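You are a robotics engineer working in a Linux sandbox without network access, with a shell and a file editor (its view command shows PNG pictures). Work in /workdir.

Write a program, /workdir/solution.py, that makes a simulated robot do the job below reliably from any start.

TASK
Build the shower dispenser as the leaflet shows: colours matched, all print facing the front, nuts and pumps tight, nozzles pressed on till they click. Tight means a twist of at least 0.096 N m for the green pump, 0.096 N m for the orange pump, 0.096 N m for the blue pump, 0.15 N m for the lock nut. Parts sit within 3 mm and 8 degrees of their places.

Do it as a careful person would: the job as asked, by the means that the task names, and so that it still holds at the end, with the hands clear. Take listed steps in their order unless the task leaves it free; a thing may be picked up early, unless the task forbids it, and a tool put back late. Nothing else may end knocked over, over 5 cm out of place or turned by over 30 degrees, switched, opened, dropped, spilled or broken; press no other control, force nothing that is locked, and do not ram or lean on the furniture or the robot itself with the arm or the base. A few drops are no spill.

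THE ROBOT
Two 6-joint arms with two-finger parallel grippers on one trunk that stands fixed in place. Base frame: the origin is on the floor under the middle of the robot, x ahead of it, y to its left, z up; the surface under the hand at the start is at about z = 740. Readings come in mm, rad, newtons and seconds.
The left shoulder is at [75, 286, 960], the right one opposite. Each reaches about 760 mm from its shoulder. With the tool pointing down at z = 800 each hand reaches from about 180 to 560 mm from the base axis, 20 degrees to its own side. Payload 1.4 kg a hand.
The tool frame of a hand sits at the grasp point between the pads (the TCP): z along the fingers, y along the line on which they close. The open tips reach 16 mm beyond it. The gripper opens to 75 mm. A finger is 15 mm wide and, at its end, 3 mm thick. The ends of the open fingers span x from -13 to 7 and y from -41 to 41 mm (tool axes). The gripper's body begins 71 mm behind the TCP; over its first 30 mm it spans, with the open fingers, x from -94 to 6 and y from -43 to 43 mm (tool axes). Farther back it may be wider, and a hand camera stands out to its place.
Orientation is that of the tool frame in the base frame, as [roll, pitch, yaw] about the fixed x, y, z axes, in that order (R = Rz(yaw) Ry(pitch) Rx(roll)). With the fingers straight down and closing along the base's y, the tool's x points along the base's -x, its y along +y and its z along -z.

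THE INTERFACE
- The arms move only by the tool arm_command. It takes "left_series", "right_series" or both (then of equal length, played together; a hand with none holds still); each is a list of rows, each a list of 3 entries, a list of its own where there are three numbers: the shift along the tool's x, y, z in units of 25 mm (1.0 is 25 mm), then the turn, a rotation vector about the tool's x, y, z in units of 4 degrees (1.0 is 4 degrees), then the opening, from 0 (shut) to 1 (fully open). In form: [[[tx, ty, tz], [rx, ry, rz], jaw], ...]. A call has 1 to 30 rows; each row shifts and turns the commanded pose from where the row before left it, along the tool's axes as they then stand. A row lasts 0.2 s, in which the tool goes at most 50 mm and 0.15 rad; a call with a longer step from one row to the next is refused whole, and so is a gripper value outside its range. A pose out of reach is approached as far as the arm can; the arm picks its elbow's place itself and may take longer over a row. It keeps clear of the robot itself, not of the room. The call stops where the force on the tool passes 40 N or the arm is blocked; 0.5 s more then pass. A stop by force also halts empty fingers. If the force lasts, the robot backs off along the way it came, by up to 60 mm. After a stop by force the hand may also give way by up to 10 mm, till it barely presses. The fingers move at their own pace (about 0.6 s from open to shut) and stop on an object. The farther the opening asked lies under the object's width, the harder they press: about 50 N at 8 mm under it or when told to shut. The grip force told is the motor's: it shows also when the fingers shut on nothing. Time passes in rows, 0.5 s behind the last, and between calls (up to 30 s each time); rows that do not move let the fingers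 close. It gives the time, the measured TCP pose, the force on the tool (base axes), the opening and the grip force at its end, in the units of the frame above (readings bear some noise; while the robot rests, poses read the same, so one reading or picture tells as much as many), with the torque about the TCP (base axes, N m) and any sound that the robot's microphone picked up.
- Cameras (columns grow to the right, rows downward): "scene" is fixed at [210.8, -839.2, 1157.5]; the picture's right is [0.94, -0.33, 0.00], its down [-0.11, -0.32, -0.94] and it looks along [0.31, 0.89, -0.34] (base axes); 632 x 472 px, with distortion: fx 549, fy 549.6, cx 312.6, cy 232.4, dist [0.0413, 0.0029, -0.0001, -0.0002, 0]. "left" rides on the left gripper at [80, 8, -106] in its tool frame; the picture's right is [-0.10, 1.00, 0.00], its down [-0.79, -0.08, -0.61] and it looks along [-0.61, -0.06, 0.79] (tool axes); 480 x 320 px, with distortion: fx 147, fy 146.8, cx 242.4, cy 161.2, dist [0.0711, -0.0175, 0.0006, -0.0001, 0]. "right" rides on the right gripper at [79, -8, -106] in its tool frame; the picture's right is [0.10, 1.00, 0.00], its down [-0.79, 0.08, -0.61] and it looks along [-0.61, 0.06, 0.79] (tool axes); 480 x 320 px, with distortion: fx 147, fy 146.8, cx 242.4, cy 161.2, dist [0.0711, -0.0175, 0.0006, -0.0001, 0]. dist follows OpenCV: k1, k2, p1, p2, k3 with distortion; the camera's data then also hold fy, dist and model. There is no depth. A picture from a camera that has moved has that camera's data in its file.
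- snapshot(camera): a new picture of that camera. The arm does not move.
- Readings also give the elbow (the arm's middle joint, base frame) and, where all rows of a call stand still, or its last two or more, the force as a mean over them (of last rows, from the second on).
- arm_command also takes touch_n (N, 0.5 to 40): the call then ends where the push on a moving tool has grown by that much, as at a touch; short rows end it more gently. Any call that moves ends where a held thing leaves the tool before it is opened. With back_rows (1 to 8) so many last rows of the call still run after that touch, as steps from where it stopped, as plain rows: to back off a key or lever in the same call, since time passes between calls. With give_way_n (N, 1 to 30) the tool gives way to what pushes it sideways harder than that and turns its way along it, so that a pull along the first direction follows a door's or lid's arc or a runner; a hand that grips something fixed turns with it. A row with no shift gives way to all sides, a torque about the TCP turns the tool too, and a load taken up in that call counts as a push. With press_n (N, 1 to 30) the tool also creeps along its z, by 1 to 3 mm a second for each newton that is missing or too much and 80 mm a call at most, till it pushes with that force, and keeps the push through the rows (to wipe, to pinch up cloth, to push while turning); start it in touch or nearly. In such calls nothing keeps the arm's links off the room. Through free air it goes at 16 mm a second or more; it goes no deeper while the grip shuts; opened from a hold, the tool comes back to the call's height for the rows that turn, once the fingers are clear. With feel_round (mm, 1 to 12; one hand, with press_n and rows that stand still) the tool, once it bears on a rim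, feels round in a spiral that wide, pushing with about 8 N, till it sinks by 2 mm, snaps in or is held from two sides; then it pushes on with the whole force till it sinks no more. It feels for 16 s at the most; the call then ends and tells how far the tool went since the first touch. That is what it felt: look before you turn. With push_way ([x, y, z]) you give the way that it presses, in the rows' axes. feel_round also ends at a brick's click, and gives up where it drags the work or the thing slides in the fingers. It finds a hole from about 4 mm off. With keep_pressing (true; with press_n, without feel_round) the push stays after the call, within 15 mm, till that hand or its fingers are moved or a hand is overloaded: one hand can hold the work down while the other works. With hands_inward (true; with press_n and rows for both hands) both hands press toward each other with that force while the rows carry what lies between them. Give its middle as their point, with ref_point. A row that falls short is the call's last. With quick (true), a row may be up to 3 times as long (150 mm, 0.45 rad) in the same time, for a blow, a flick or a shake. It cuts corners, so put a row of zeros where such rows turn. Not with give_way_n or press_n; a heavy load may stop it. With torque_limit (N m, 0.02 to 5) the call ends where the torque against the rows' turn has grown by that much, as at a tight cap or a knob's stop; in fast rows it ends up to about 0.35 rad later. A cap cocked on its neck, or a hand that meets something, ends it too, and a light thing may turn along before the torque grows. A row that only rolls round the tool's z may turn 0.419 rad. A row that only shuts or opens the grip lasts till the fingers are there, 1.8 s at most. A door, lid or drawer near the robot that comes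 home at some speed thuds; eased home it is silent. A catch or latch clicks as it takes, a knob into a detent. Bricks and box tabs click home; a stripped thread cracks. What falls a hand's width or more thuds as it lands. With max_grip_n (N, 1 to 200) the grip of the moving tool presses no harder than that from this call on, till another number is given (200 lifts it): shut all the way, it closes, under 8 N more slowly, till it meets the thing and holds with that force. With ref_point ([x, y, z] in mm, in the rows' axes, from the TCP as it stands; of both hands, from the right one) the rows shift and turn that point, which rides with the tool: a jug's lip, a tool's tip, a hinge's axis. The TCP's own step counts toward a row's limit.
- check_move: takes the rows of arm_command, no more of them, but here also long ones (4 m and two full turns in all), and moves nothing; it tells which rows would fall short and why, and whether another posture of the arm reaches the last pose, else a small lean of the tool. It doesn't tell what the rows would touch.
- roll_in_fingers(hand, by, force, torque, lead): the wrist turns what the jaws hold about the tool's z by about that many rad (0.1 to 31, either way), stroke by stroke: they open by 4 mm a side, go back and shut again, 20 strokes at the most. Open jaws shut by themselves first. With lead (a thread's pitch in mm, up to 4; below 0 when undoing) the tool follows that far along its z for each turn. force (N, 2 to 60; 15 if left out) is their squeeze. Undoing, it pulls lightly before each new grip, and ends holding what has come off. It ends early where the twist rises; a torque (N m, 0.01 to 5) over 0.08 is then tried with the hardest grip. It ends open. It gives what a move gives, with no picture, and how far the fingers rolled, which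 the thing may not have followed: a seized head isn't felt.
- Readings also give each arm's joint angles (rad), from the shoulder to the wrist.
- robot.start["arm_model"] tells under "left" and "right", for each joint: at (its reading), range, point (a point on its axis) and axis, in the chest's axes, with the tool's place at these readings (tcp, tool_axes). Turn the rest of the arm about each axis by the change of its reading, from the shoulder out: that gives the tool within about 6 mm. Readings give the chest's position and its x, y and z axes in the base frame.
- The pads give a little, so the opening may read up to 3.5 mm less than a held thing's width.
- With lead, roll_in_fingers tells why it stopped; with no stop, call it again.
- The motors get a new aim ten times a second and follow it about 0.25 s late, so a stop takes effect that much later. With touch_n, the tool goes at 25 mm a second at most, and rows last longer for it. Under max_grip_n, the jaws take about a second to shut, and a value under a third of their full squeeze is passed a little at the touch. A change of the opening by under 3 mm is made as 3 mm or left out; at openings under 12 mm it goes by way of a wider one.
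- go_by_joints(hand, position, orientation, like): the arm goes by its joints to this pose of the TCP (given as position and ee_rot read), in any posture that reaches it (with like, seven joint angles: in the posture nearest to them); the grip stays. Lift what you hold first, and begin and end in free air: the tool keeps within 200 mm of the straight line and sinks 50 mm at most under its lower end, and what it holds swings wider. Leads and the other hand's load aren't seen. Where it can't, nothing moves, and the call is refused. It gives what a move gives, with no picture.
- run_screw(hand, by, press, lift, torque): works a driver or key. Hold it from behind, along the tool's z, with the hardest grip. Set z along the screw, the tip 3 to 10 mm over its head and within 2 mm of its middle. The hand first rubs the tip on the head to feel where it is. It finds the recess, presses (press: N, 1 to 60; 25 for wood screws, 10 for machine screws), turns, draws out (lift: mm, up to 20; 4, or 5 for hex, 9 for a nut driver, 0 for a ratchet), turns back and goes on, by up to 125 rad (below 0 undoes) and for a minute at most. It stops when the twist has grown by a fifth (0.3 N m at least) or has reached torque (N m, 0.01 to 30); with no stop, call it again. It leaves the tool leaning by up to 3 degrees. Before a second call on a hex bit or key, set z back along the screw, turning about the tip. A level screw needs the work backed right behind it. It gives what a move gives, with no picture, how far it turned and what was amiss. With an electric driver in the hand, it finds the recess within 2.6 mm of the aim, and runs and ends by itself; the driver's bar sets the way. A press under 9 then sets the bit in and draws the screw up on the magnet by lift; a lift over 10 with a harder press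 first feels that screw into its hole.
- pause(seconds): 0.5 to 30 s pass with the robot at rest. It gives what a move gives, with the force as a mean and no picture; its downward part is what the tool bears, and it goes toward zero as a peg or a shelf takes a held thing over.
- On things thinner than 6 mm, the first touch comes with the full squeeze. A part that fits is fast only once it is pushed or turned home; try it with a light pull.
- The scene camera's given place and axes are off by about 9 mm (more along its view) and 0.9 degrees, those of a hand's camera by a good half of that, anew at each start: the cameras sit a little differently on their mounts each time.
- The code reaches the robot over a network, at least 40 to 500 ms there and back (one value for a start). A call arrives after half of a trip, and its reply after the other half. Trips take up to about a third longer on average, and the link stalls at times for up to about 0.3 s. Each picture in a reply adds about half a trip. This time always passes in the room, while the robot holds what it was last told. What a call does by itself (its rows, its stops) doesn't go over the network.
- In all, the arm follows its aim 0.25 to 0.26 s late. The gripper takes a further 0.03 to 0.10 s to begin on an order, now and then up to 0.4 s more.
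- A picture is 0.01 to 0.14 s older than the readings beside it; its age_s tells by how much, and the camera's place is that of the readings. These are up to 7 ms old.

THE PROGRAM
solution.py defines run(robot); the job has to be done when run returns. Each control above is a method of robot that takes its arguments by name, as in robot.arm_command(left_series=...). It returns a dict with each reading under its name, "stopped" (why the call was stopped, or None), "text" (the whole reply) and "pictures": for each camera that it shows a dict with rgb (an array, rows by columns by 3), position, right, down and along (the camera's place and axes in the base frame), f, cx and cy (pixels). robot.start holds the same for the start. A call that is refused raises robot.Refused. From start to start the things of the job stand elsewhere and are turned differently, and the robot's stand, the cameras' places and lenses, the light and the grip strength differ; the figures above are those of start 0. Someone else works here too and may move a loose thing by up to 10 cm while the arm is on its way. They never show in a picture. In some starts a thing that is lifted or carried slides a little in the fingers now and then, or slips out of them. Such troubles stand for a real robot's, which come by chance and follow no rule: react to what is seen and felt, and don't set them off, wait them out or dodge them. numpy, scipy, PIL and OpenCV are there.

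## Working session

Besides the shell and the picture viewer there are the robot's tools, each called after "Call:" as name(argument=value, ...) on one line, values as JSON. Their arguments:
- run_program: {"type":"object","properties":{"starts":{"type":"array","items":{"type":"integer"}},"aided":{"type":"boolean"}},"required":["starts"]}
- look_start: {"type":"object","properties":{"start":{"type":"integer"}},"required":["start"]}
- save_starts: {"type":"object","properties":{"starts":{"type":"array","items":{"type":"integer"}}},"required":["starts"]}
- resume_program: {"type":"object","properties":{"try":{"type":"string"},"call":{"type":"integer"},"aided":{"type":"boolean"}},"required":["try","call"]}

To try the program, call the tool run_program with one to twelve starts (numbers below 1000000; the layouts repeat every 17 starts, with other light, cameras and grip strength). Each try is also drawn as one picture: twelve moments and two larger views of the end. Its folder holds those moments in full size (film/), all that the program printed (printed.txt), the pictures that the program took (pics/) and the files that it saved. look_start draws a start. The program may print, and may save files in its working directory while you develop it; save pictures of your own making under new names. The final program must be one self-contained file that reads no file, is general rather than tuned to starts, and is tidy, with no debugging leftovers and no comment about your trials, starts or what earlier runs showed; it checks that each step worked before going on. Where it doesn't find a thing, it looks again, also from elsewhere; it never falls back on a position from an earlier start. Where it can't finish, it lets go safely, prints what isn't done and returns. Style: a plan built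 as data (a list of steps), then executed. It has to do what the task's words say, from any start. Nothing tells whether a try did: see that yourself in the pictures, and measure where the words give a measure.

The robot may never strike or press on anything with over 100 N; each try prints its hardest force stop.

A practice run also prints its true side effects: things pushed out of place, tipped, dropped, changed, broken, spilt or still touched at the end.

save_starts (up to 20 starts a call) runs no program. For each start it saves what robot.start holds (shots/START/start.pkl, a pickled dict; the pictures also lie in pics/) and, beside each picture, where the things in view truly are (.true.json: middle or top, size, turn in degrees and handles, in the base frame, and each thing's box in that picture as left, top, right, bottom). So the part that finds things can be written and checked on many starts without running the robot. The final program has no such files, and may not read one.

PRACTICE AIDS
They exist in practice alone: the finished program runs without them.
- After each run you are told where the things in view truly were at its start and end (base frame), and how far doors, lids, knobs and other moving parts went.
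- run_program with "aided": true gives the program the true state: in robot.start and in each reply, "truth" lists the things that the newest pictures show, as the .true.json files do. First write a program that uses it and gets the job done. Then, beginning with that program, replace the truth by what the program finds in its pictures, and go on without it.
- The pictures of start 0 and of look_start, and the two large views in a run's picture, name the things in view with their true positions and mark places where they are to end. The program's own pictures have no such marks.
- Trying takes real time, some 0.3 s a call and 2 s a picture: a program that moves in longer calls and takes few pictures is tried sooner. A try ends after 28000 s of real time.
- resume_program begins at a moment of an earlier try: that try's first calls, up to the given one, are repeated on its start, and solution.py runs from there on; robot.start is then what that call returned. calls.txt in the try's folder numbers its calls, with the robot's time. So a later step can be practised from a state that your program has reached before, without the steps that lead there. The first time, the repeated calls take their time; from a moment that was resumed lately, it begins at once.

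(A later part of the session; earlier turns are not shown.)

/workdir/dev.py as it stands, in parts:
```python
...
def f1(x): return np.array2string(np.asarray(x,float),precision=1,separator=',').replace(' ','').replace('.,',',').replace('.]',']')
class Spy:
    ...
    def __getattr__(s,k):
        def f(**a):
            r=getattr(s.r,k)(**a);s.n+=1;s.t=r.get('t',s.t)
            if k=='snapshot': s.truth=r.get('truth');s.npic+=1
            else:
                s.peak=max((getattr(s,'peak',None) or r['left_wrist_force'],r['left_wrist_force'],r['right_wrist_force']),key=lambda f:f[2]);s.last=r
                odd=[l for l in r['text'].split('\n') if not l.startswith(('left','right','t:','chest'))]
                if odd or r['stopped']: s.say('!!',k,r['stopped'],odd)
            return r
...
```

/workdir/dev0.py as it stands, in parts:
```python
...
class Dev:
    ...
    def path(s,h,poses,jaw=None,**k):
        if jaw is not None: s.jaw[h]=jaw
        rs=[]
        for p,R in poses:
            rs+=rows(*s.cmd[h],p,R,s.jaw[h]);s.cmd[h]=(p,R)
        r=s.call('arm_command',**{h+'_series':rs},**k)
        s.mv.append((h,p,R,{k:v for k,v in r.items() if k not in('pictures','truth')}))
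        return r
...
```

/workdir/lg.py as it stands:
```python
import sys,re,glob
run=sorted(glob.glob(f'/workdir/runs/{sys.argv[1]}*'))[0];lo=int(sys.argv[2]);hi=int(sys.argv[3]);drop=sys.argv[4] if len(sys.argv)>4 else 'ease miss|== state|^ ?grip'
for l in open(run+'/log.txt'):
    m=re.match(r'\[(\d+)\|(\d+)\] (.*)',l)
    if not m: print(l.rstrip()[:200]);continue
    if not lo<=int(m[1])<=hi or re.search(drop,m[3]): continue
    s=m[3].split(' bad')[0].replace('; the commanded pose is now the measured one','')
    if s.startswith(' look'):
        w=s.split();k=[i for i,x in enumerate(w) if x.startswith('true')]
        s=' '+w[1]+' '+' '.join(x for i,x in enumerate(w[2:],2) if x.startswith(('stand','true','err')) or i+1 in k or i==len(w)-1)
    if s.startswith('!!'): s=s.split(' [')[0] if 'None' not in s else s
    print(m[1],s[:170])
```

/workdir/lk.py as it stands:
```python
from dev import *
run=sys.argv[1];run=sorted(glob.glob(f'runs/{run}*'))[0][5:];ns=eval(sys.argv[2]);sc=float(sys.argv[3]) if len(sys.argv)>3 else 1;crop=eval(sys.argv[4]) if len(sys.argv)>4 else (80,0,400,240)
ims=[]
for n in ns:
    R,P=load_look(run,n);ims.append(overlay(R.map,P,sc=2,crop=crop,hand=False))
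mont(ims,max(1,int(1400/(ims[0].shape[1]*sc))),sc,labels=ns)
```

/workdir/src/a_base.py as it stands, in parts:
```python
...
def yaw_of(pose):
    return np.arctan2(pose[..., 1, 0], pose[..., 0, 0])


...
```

```bash
cd /workdir && sed -i "s/not l.startswith(('left','right','t:','chest'))/not l.startswith(('left','right','t:','chest','stops so far'))/" dev.py && sed -i "s/^    s=m\[3\].split(' bad')/    if re.match(r\"!! \\\\w+ None \\\\['stops so far\",m[3]): continue\n    s=m[3].split(' bad')/" lg.py && python3 lg.py 029_start1050 769 817 'state|^ look r  bad' | cut -c1-150;  python3 lk.py 029_start1050 "[769,771,792]" 0.9 "(160,60,340,200)"
```

```text
769  r 
769  found [313.5,-280.2,748.1] tilt 90 yaw 77 [0] true[240,-135,8]y79t88 err[-0.1,0.5,4.2]
769 take blue nozzle right [304.4,-268.9,750.6] head 77 pitch 49 w 44.6
771  r bnoz:.70 true[240,-135,8]y79t88 err[0.3,0.1,4.1]
773  ease miss [-2,-2,1.5] [-0.2,-0.1,0.3] lag [10,6.5,1.8,-23.2,4.9,-23]
774  ease miss [-0.6,-1.2,0.7] [-0,-0.2,0.2] lag [12,6,2.6,-21.8,4.2,-24.6]
775  ease miss [-2.4,-0.3,1.1] [0,0.1,0.4] lag [10.6,9.9,1.8,-29.5,6.1,-26.8]
776  grip [0] -> 24.6 49.6
776 TROUBLE blue nozzle the fingers did not close on the blue nozzle ['attempt', 'click_on', 'bring', 'fetch', 'take', 'take', 'close_on']
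776 STEP blue nozzle
777  grip [33.6] -> 33.6 0.0
778 search blue nozzle [313.3,-280.6,748.1]
780  r 
782  r 
784  r 
786  r 
788  r 
790  r 
790  found [319.5,-285.3,748.3] tilt 89 yaw 62 [0] true[245,-129,8]y66t87 err[0.1,-1,4.3]
790 take blue nozzle right [314.7,-271.6,750.8] head 56 pitch 48 w 44.6
792  r bnoz:.67 true[245,-129,8]y66t87 err[1.3,-1.5,4]
794  ease miss [-2.4,-3,1.2] [-0.1,-0.2,0.3] lag [18.9,6.9,3.5,-32.6,-2.6,-34.9]
795  ease miss [-4.6,-0.2,0.7] [0,0.6,0.3] lag [14.1,13.2,1.8,-45,0.6,-30.6]
796  ease miss [0.7,-1.8,1.7] [0,-0,0.1] lag [13.3,14.7,11.7,-34.9,-1.9,-23.6]
797  grip [0] -> 20.0 50.0
797 TROUBLE blue nozzle the fingers did not close on the blue nozzle ['attempt', 'click_on', 'bring', 'fetch', 'take', 'take', 'close_on']
797 STEP blue nozzle
798  grip [29] -> 29.0 0.1
799 search blue nozzle [319,-286.5,747.9]
801  r 
803  r 
805  r 
807  r 
809  r 
811  r 
811  found [333.5,-283.4,748.2] tilt 88 yaw 81 [0] true[243,-115,8]y84t87 err[0.1,0.3,4]
811 take blue nozzle right [325.1,-271.5,750.8] head 73 pitch 13 w 44.6
813  r bnoz:.83 true[243,-115,8]y84t87 err[1,0.6,3.9]
814  ease miss [-1.2,-2.6,2.9] [0,-0.1,0.1] lag [10.5,14.7,-3.3,-12.2,-0.9,-11.8]
815  ease miss [-1.9,-0.8,-0.3] [-0,0.3,0.4] lag [8.4,9.4,-5.2,-11.4,-0.2,-16.5]
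816  ease miss [3.5,-0.8,1.6] [-0.2,-0.7,0.2] lag [6.7,14.1,-0.5,-6.4,3.4,-16.2]
817  grip [0] -> 20.8 50.6
817 TROUBLE blue nozzle the fingers did not close on the blue nozzle ['attempt', 'click_on', 'bring', 'fetch', 'take', 'take', 'close_on']
817 END cpu 244.28007604 pics 258
```

View /workdir/v/m.png

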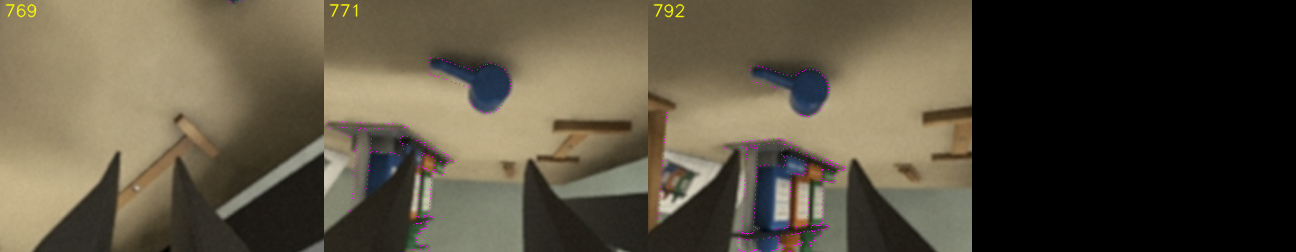

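```bash
cd /workdir && python3 lg.py 029_start1052 215 458 'ease miss|state|^ look [lr]  bad|grope|slot_in' | cut -c1-140
```

```text
216  l onam:.71 true[-301,-163,18]y0t9 err[-1.5,4.8,-3.3]
218  l onam:.71 true[-301,-163,18]y0t9 err[0.3,-0.7,-3.4]
220  l onam:.76 true[-301,-163,18]y0t9 err[-1.3,-1.3,-3.6]
220  inspected [0.4,-0.4,-0.1,-0.3]
220 take orange nameplate left [297.4,253.8,740.1] head -90 pitch 1 w 3.8
222  l onam:.76 true[-301,-163,18]y0t9 err[-0.4,-1.9,-3.6]
224  grip [0] -> 3.1 58.4
226  l onam:.62 true[-302,-165,62]y1t1 err[1,0,-1.8]
226 set_down orange nameplate [300,55.8,740] -30 0
228  l onam:.80 true[-106,-161,44]y61t0 err[1.3,1.2,-2.2]
231  grip [12.1] -> 11.9 0.1
233  l onam:.49 true[-83,-172,2]y58t90 err[-13.8,2.8,12.3]
233 inspect orange nameplate [0.4,-0.4,-0.1,-0.3]
235  l onam:.00 true[-83,-172,2]y58t90 err[-13.9,2.8,12.4]
237  l onam:.00 true[-83,-172,2]y58t90 err[9.6,-7.7,12]
239  l onam:.54 true[-83,-172,2]y58t90 err[-9.5,3,10.8]
239  inspected [0.3,-1.1,-0.9,-0.4]
239 take orange nameplate right [295.8,43.3,738.5] head 75 pitch 44 w 49.2
242  r onam:.00 true[-83,-172,2]y58t90 err[-9.5,3,10.8]
242 inspect orange nameplate [-0.2,-1.1,-0.9,-1.1]
244  r onam:.51 true[-83,-172,2]y58t90 err[9.3,-5.7,11]
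244  inspected [0.6,-1.1,-0.9,-1.8]
244 take orange nameplate right [286.3,25.4,738.5] head 57 pitch 47 w 49.2
246  r onam:.47 true[-83,-172,2]y58t90 err[9,-6.2,11.3]
249  grip [0] -> 0.0 41.7
249 TROUBLE orange nameplate the fingers did not close on the orange nameplate ['attempt', 'set_in', 'bring', 'fetch', 'take', 'take', 'clos
249 STEP orange nameplate
250  grip [9] -> 9.9 0.0
251 search orange nameplate [284.8,25.8,752.8]
253  r 
255  r 
257  r 
259  r 
261  r 
263  r 
263  found [290.7,34.3,742.5] tilt 89 yaw 58 [0,-1.7,-2,0] true[-83,-172,2]y58t90 err[0.1,-0.3,0.9]
263 inspect orange nameplate [0,-1.7,-2,0]
263  inspected [0,-1.7,-2,0]
263 take orange nameplate right [298,46.3,742.1] head 58 pitch 48 w 49.2
265  r onam:.89 true[-83,-172,2]y58t90 err[0.7,-0.1,0.7]
269  grip [0] -> 48.6 58.1
271  r onam:.95 true[-83,-170,46]y58t90 err[1,-0.8,-0]
271 set_down orange nameplate [345,-169.2,740] 0 0
273  r onam:.90 true[124,-123,39]y90t1 err[-0.1,-0,0.3]
276  grip [57.6] -> 57.8 0.1
278  r onam:.96 true[124,-120,14]y90t0 err[1.3,0.7,0.7]
278 inspect orange nameplate [0,-1.9,-2,0]
280  r onam:.98 true[124,-120,14]y90t0 err[1.3,0,0.8]
280  inspected [0.6,-1.9,-2,-0.5]
280 take orange nameplate right [344,-173.4,740.1] head 90 pitch 51 w 49.2
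282  r onam:.99 true[124,-120,14]y90t0 err[2.1,0.1,0.8]
286  grip [0] -> 48.6 58.1
288  r onam:.91 true[124,-121,57]y90t0 err[2,0.1,0.7]
290  r stand:.67 onam:.80 true[-0,-31,50]y0t0 err[0.8,-1,-0.2]
292  r stand:.71 onam:.79 true[-1,-33,40]y0t8 err[0.5,-1.5,-0.8]
294  r stand:.68 onam:.88 true[1,-35,38]y0t8 err[0.4,-1.3,-1]
296  r stand:.65 onam:.78 true[-1,-37,41]y0t8 err[1,-1.1,-0.4]
301  grip [57.6] -> 57.8 0.1
303  r stand:.66 bfla:.83 true[61,9,71]y0t0 err[0.9,-0.8,0.4]
303 STEP blue nameplate
303 take blue nameplate left [300.8,153.1,743.8] head -90 pitch 0 w 3.8
306  l bnam:.75 true[-201,-163,18]y0t9 err[-1.2,-0.1,0.1]
309  grip [0] -> 3.1 57.8
311  l bnam:.66 true[-202,-164,61]y1t1 err[-0,0.2,0.9]
311 set_down blue nameplate [300,55.8,740] -30 0
313  l bnam:.86 true[-106,-160,40]y61t1 err[0.8,-0.4,-0.2]
316  grip [12.1] -> 11.9 0.1
318  l bnam:.49 true[-85,-171,2]y57t90 err[-12,3.1,12.3]
318 take blue nameplate right [295.6,49.2,740] head 57 pitch 45 w 49.2
321  r bnam:.00 true[-85,-171,2]y57t90 err[-12.1,3.2,12.2]
321 inspect blue nameplate [1.3,-2,0.7,-1.4]
323  r bnam:.00 true[-85,-171,2]y57t90 err[14.9,-12.1,9.6]
323 search blue nameplate [280.5,22,751.5]
325  r 
327  r 
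329  r 
329  found [292.8,36.3,741.4] tilt 89 yaw 57 [0,-1.4,-1.8,0] true[-85,-171,2]y57t90 err[0.7,0.2,-0.3]
331  r bnam:.96 true[-85,-171,2]y57t90 err[0.7,-0.2,-0.2]
331  inspected [0,-1.7,-2,0]
331 TROUBLE blue nameplate no grasp takes the blue nameplate to its place ['attempt', 'set_in', 'bring', 'fetch', 'next_carry']
331 STEP blue nameplate
332 search blue nameplate [292.4,36.2,741.6]
334  r 
336  r 
338  r 
340  r 
342  r 
344  r 
344  found [292.1,36.2,741.8] tilt 89 yaw 57 [0,-1.4,-1.8,0] true[-85,-171,2]y57t90 err[0.6,-0.6,0.1]
344 inspect blue nameplate [0,-1.4,-1.8,0]
344  inspected [0,-1.4,-1.8,0]
344 take blue nameplate left [299.7,47.9,741.6] head -123 pitch 16 w 49.2
347  l bnam:.97 true[-85,-171,2]y57t90 err[0.2,-0.2,0.4]
351  grip [0] -> 48.6 57.7
353  l bnam:.84 true[-85,-170,46]y57t90 err[-0.7,1,1.1]
353 set_down blue nameplate [308,262.9,741.9] 30 90
355  l bnam:.97 true[-299,-148,27]y120t88 err[-1.6,-0.5,1.1]
358  grip [57.6] -> 57.5 0.1
360  l bnam:.00 true[-301,-144,10]y121t98 err[1.9,-3.9,-7.9]
360 inspect blue nameplate [0,-2,-2,0]
360  inspected [0,-2,-2,0]
360 TROUBLE blue nameplate no grasp takes the blue nameplate to its place ['attempt', 'set_in', 'bring', 'fetch', 'next_carry']
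360 STEP blue nameplate
361 search blue nameplate [321.6,246.8,740.8]
363  l 
365  l 
367  l 
369  l 
371  l 
373  l 
373  found [318.3,252.4,751.3] tilt 100 yaw 121 [0,-1.8,-1.9,0] true[-301,-144,10]y121t98 err[0.4,-0.2,1.5]
373 inspect blue nameplate [0,-1.8,-1.9,0]
373  inspected [0,-1.8,-1.9,0]
373 take blue nameplate left [311.7,264.5,753.7] head -57 pitch 15 w 49.2
375  l bnam:.95 true[-301,-144,10]y121t98 err[-0.9,0.2,1.5]
378  grip [0] -> 49.0 57.8
380  l bnam:.95 true[-304,-141,54]y123t99 err[-1,1,1.6]
380 set_down blue nameplate [308,262.9,741.9] 30 90
382  l bnam:.95 true[-299,-148,27]y121t87 err[-1.2,0.1,1.5]
385  grip [58] -> 57.8 0.0
387  l bnam:.00 true[-298,-142,10]y121t98 err[-1.1,-5.5,-8]
387 inspect blue nameplate [0,-2,-2,0]
387  inspected [0,-2,-2,0]
387 TROUBLE blue nameplate no grasp takes the blue nameplate to its place ['attempt', 'set_in', 'bring', 'fetch', 'next_carry']
387 STEP blue nameplate
388 search blue nameplate [322.2,243.1,740.8]
390  l 
392  l 
394  l 
396  l 
398  l 
400  l 
400  found [321.2,249.6,750.6] tilt 99 yaw 121 [0,-1.8,-1.9,0] true[-298,-142,10]y121t98 err[0.1,0.9,0.7]
400 inspect blue nameplate [0,-1.8,-1.9,0]
400  inspected [0,-1.8,-1.9,0]
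400 take blue nameplate left [314.5,261.7,752.9] head -67 pitch 34 w 49.2
402  l bnam:.94 true[-298,-142,10]y121t98 err[-0.1,0.9,0.8]
404  grip [0] -> 48.6 58.4
406  l bnam:.85 true[-299,-141,52]y121t97 err[-0.6,1,1.9]
406 set_down blue nameplate [308,262.9,741.9] 30 90
408  l bnam:.79 true[-300,-148,25]y120t91 err[-0.4,0.9,1.7]
411  grip [57.6] -> 57.8 0.2
413  l bnam:.94 true[-302,-146,11]y120t98 err[0.9,0.5,-9]
413 inspect blue nameplate [0,-2,-2,0]
413  inspected [0,-2,-2,0]
413 take blue nameplate left [309.4,264.7,741.9] head -58 pitch 33 w 49.2
415  l bnam:.85 true[-302,-146,11]y120t98 err[1,0,-8.9]
418 TROUBLE blue nameplate the fingers did not get round the blue nameplate ['attempt', 'set_in', 'bring', 'fetch', 'take', 'take', 'close_o
418 STEP blue nameplate
419 search blue nameplate [316.2,252.6,742]
421  l 
423  l 
425  l 
427  l 
429  l 
431  l 
431  found [317.2,252.7,750.1] tilt 99 yaw 120 [0,-1.7,-1.8,0] true[-302,-146,11]y120t98 err[1,1,-0.8]
431 inspect blue nameplate [0,-1.7,-1.8,0]
431  inspected [0,-1.7,-1.8,0]
431 take blue nameplate left [310.7,264.9,752.4] head -53 pitch 29 w 49.2
433  l bnam:.90 true[-302,-146,11]y120t98 err[-0.3,0.7,-0.7]
435  grip [0] -> 48.3 58.1
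437  l bnam:.91 true[-302,-146,53]y120t99 err[-0.9,1,0.3]
437 set_down blue nameplate [308,262.9,741.9] 30 90
438 !! arm_command stopped in row 4 (left hand): the held thing left the tool
438 TROUBLE blue nameplate the blue nameplate slipped out of the fingers ['attempt', 'set_in', 'bring', 'fetch', 'set_down', 'set_down', 'ca
438 STEP blue nameplate
441  grip [9] -> 9.9 0.0
442 search blue nameplate [313.9,251.7,768.4]
444  l 
446  l 
448  l 
450  l 
452  l 
454  l 
454  found [318.5,251.2,748.3] tilt 117 yaw 180 [0,-1.4,-1.6,0] true[-300,-144,8]y-180t117 err[0.5,0.3,0.4]
454 inspect blue nameplate [0,-1.4,-1.6,0]
454  inspected [0,-1.4,-1.6,0]
454 take blue nameplate left [306,251.2,754.6] head 0 pitch 12 w 49.2
456  l bnam:.99 true[-300,-144,8]y-180t117 err[0.1,-0.4,0.3]
458  grip [0] -> 0.0 44.4
458 TROUBLE blue nameplate the fingers did not close on the blue nameplate ['attempt', 'set_in', 'bring', 'fetch', 'take', 'take', 'close_on
458 END cpu 229.921935885 pics 161
```

```bash
cd /workdir && grep -h unknown runs/029*/log.txt | tr '\n' ' '; python3 - <<'E'
from dev import *
for r in sorted(glob.glob('runs/029*')):
    n=min(int(os.path.basename(f)[:-4]) for f in glob.glob(r+'/st/*.pkl'));S=pickle.load(open(f'{r}/st/{n}.pkl','rb'));T=S['things']
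    h=T['holder'][0];pl=np.mean([T[c+' nameplate'][0][:3,3] for c in COLOURS],0);print(r[-4:],T['holder'][2],f1(h[:3,3]-pl),round(yaw_of(h)/DEG),end=' | ')
E
echo; python3 lg.py 029_start1037 75 140 'state|^ look [lr]  bad|grope|slot_in' | cut -c1-140;python3 lg.py 029_start1037 356 366 'state' | cut -c1-140
```

```text
[33|61] unknown [] [33|57] unknown [] [33|54] unknown [] [33|58] unknown [] [33|63] unknown [] [33|58] unknown [] [33|58] unknown [] [33|64] unknown [] [33|62] unknown [] [33|57] unknown [] [33|66] unknown [] [33|61] unknown [] 1037 True [-2,-2,-4] 90 | 1039 True [-1.3,3.2,-4] 90 | 1041 True [-2.3,9.7,-4] 90 | 1043 True [-1.2,1.1,-4] 90 | 1044 True [-1,-10.7,-4] -90 | 1045 True [-2.6,5.7,-4] -90 | 1046 True [-1.2,1.1,-4] 90 | 1047 True [-1.3,-0.4,-4] -91 | 1048 True [-1.9,9.2,-4] 90 | 1050 True [-1.8,0.3,-4] -90 | 1052 True [-146.2,60.6,-2.7] -91 | 1053 True [-1.1,0.4,-4] 90 | 
75  grip [23.6] -> 23.5 0.1
77  r stand:.83
77  slid est [487.1,-0.9] -90 true [488,-3,740] -90
77 slide [487.1,-0.9,-90] -> [482,0,-90]
77  hold right 2 of 2 to [482,0] -90
79  r stand:.82
80  ease miss [-1.7,0.1,2.4] [0.1,0,0.1] lag [-1.1,12.4,-14.4,3.1,-2.5,-0.4]
81  ease miss [-0,0.5,1.2] [0,0.1,0] lag [-0.8,5.4,0.5,-6.8,-3.2,-0.3]
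82  grip [0] -> 14.6 50.1
83  ease miss [0.8,0.1,2.1] [0.1,-0.1,0] lag [0.1,-47,-28.8,-19.9,2.9,-2.7]
86  grip [23.6] -> 23.5 0.0
88  r stand:.83
88  slid est [484.5,-0.5] -90 true [485,-3,740] -90
88 STEP green flask
88 inspect green flask [0,-1.4,0,0]
91  l gfla:.93 true[-371,-213,65]y-78t0 err[-1.2,-0.9,1.1]
93  l gfla:.60 true[-371,-213,65]y-78t0 err[0.2,-1.6,1.2]
95  l gfla:.79 true[-371,-213,65]y-78t0 err[1.2,-1.7,1.1]
95  inspected [1.7,-1,-1.4,0]
95 take green flask left [270,369.3,739.9] head -63 pitch 25 w 22.9
97  l gfla:.76 true[-371,-213,65]y-78t0 err[0.6,-0.5,1.1]
99  ease miss [-7.8,61.7,42.4] [4.7,6.1,12.4] lag [-152.2,-52.9,240.4,-208.3,-128,-69.1]
100  ease miss [-8.7,60.8,41.8] [4.5,6.4,12.5] lag [-152.2,-54.5,239.3,-211.5,-127.2,-71.1]
100 TROUBLE green flask the fingers did not get round the green flask ['attempt', 'set_in', 'bring', 'fetch', 'take', 'take', 'close_on']
100 STEP green flask
100 search green flask [271.4,370.3,804.9]
102  l 
104  l 
106  l 
108  l 
110  l 
112  l 
112  found [270.2,371.2,805.1] tilt 0 yaw -78 [1,0,0,0] true[-371,-213,65]y-78t0 err[-0.5,-1.5,1.2]
112 take green flask left [270.2,371.2,740.1] head -33 pitch 35 w 22.9
114  l gfla:.82 true[-371,-213,65]y-78t0 err[-0.3,-1.5,1.3]
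116  ease miss [-7.2,59.4,44.1] [4.5,6.1,12.5] lag [-124.9,-33.5,240.6,-211.3,-149.2,-64.1]
117  ease miss [-6,60.1,45] [4.7,5.9,12.6] lag [-123,-32.5,242.6,-207.7,-150.7,-66.6]
117 TROUBLE green flask the fingers did not get round the green flask ['attempt', 'set_in', 'bring', 'fetch', 'take', 'take', 'close_on']
117 STEP green flask
117 search green flask [270.3,371.1,805]
119  l 
121  l 
123  l 
125  l 
127  l 
129  l 
129  found [270,371.2,805] tilt 0 yaw -78 [1,0,0,0] true[-371,-213,65]y-78t0 err[-0.4,-1.7,1.2]
129 take green flask left [270,371.2,740] head -93 pitch 15 w 22.9
131  l gfla:.73 true[-371,-213,65]y-78t0 err[0.9,-2.1,1.2]
133  ease miss [-7,91.4,122.8] [7.6,8.8,21.5] lag [-227.8,-110.1,601.3,-545.2,-166.9,-175.8]
136  ease miss [-0,0.7,0.3] [0.1,0.1,0] lag [-1.4,-1.4,2.5,-2.3,-2.1,1]
137  grip [0] -> 22.4 50.1
139  l gfla:.69 true[-371,-214,110]y-78t0 err[1.8,-2.2,-0.1]
356  l stand:.61 bnam:.68 true[64,-36,37]y-1t7 err[0.1,1.4,0]
357  grope 17 at [63.3,-34.6,9.3] miss [-2.4,-5.1,-3.1] [-1,0.6,-0.2]
358  grope 15 at [57,-35.3,14.5] miss [-5,-0.7,4.5] [-0.1,0.8,0.3]
360  ease miss [-1,-1.8,-0.1] [-0,0.1,-0.1] lag [3.7,-8.4,2.7,-5.6,1.3,-3.8]
361  l stand:.70 bnam:.62 true[65,-40,39]y-1t8 err[0.2,1.3,0.3]
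362  ease miss [-0.4,0.4,1.5] [0.1,-0.1,-0.1] lag [2.7,-2.2,-2.5,-4.8,0.6,-0.9]
363  l stand:.58 bnam:.71 true[63,-39,41]y-1t7 err[0.3,0.5,-0.6]
364 !! arm_command stopped in row 6 (left hand): the force on the tool passed its limit at 40 N (the readings are from after the stop)
364 TROUBLE blue nameplate the arm was stopped: stopped in row 6 (left hand): the force on the tool passed its limit at 40 N (the readings a
364 STEP blue nameplate
```

```bash
cd /workdir && python3 lg.py 029_start1046 132 205 'ease miss|state|^ look [lr]  bad|slot_in' | cut -c1-140; echo; python3 lg.py 029_start1053 455 500 'ease miss|state|^ look [lr]  bad|slot_in' | cut -c1-140
```

```text
132  l bfla:.89 true[-388.7,71.6,65]y-169t0 err[-0.5,-2.4,1.1]
134  grip [0] -> 22.2 60.2
136  l bfla:.90 true[-388.8,70.6,108]y-169t0 err[-1.1,-2.2,3.2]
139  l stand:.87 bfla:.76 true[63.2,4.8,113]y-1t0 err[1.6,1.1,-0.3]
139 insert blue flask
141  l stand:.78 bfla:.72 true[63.3,8.8,103]y-1t1 err[1.7,0,-0.4]
143  l stand:.87 bfla:.68 true[59.3,6.9,99]y-2t0 err[2.2,0.3,-0.7]
145  l stand:.85 bfla:.70 true[59.3,6.9,100]y-2t0 err[2.5,0.3,0.1]
147  grope 25 at [62.4,9.5,24.2] miss [0.4,1.5,0.3] [0.3,-0.3,-0.1]
148  grope 25 at [63.3,11.9,24] miss [1.3,3.9,0.1] [0.5,-0.5,-0.3]
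148  feel_in False [0,0,0] -1.4
151  l stand:.79 bfla:.80 true[58.4,11,103]y-2t2 err[2.7,0,-1.3]
153  l stand:.79 bfla:.71 true[62.3,7.8,100]y-3t0 err[1.9,-0.3,-0.4]
153 TROUBLE blue flask the blue flask has swung in the fingers ['attempt', 'set_in', 'bring', 'insert', 'insert', 'feel_in', 'feel_in', 'lin
153 STEP blue flask
154 set_down blue flask [348.3,97.5,740] -120 0
156  l bfla:.78 true[-27.4,-96.1,91]y57t1 err[3.2,0.4,0.7]
156 TROUBLE blue flask the blue flask has swung in the fingers ['attempt', 'set_in', 'bring', 'fetch', 'put_aside', 'set_down', 'set_down', 
156 STEP blue flask
156 set_down blue flask [348.3,97.5,740] -30 0
158  l bfla:.79 true[-27.4,-96.1,91]y57t1 err[3.2,-0,0.6]
161  grip [31.2] -> 31.2 0.0
163  l bfla:.82 true[-28.3,-95.1,65]y57t0 err[2.8,-0.3,-0]
163 take blue flask left [349.6,96.6,740] head 0 pitch 25 w 22.9
165  l bfla:.82 true[-28.3,-95.1,65]y57t0 err[2.6,-0.4,0.1]
167  grip [0] -> 22.7 59.7
169  l bfla:.80 true[-28.3,-94.1,109]y57t0 err[2.3,-0.3,0.1]
171  l stand:.92 bfla:.71 true[62.3,6.8,114]y0t0 err[1.4,1.5,-0.3]
171 insert blue flask
173  l stand:.88 bfla:.65 true[62.3,7.8,102]y0t0 err[0.9,0.7,0]
175  l stand:.92 bfla:.67 true[62.3,7.8,101]y0t0 err[1.4,0.9,-0]
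177  l stand:.89 bfla:.68 true[60.3,6.9,100]y0t0 err[1.3,1.6,0]
177 TROUBLE blue flask the blue flask has swung in the fingers ['attempt', 'set_in', 'bring', 'insert', 'insert', 'feel_in', 'feel_in', 'lin
177 STEP blue flask
180  l stand:.80 bfla:.66 true[63.3,6.8,114]y90t0 err[-0.3,1,-0.2]
180 insert blue flask
182  l stand:.79 bfla:.62 true[63.3,6.8,100]y90t0 err[-0.2,1.5,0.2]
182 TROUBLE blue flask the blue flask has swung in the fingers ['attempt', 'set_in', 'bring', 'insert', 'insert', 'feel_in', 'feel_in', 'lin
182 STEP blue flask
183 set_down blue flask [348.3,97.5,740] -60 0
185  l bfla:.75 true[-30.4,-96,90]y28t0 err[1.8,0.6,0.4]
188  grip [31.6] -> 31.6 0.0
190  l bfla:.73 true[-28.3,-93.1,65]y28t0 err[1.8,0.1,0.4]
190 take blue flask left [350.7,96.1,740] head -60 pitch 25 w 22.9
192  l bfla:.87 true[-28.3,-93.1,65]y28t0 err[1.8,0.2,0.3]
194  grip [0] -> 22.6 59.8
196  l bfla:.89 true[-28.2,-92.1,109]y28t0 err[2.6,0.1,0.8]
198  l stand:.96 bfla:.79 true[63.3,7.8,114]y-1t1 err[0.9,1.1,0.3]
198 insert blue flask
200  l stand:.65 bfla:.81 true[62.3,8.8,102]y-1t1 err[1.3,0.2,-0.1]
202  l stand:.94 bfla:.78 true[61.3,7.9,102]y-1t1 err[1.6,0.8,0.1]
204  grope 25 at [59.7,5.5,17.7] miss [-2.3,-2.5,-6.2] [-0.7,0.7,-0.1]
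205  l stand:.69 bfla:.86 true[61.3,6.9,83]y0t0 err[0.3,-0.3,-0.4]
205  feel_in True [0,0,0] -7.8

455  grope 15 at [63.9,-34.7,9.9] miss [1.9,-1.1,-0.1] [-0.5,-0.7,0.6]
458  grip [57.6] -> 57.8 0.0
460  r stand:.87 bnam:.98 true[61.4,-32.3,20]y0t0 err[0.7,-0.8,-0.7]
460 STEP bar
460 take bar left [272,-48.4,749.9] head -90 pitch 20 w 40
463  l bar:.85 true[4.3,-127.4,13]y-3t0 err[0.5,-0.4,-0.4]
465  grip [0] -> 38.8 52.0
466 !! arm_command stopped in row 4 (left hand): the held thing left the tool
466 TROUBLE bar the bar slipped out of the fingers ['attempt', 'set_in', 'bring', 'fetch', 'take', 'take', 'glide', 'drag_along', 'follow', 
466 STEP bar
469  grip [9] -> 9.9 0.0
470 search bar [272.7,-48.3,796.3]
472  l 
474  l 
477  r 
479  r 
481  r 
483  r 
483  found [269.8,-45.5,753.1] tilt 0 yaw -1 [0] true[1.2,-129.2,13]y-1t0 err[0.1,-0.8,0]
483 take bar right [269.8,-45.5,750.1] head 92 pitch 30 w 40
485  r bar:.94 true[1.2,-129.2,13]y-1t0 err[0.8,-1.4,0.6]
487  grip [0] -> 38.8 52.5
489  r bar:.88 true[2.2,-130.3,56]y-1t0 err[-0.3,-1,1.3]
491  r bar:.86 true[-0.3,-44,153]y0t0 err[0.7,-0.5,0.1]
491 insert bar
493  r bar:.87 true[-0.5,9,145]y0t1 err[0.2,-0.9,0.8]
495  r stand:.86 bar:.91 true[0.5,9,126]y0t0 err[-0.2,-0.7,-0.1]
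495  feel_in True [0,0,0] -8.3
498  grip [47.8] -> 47.9 0.0
500  r stand:.94 bnam:.93 true[61.3,-33.3,20]y0t0 err[0.8,0.7,-0.4]
500 STEP first nut
500 take first nut left [232.9,-223.8,740] head -88 pitch 30 w 21.4
```

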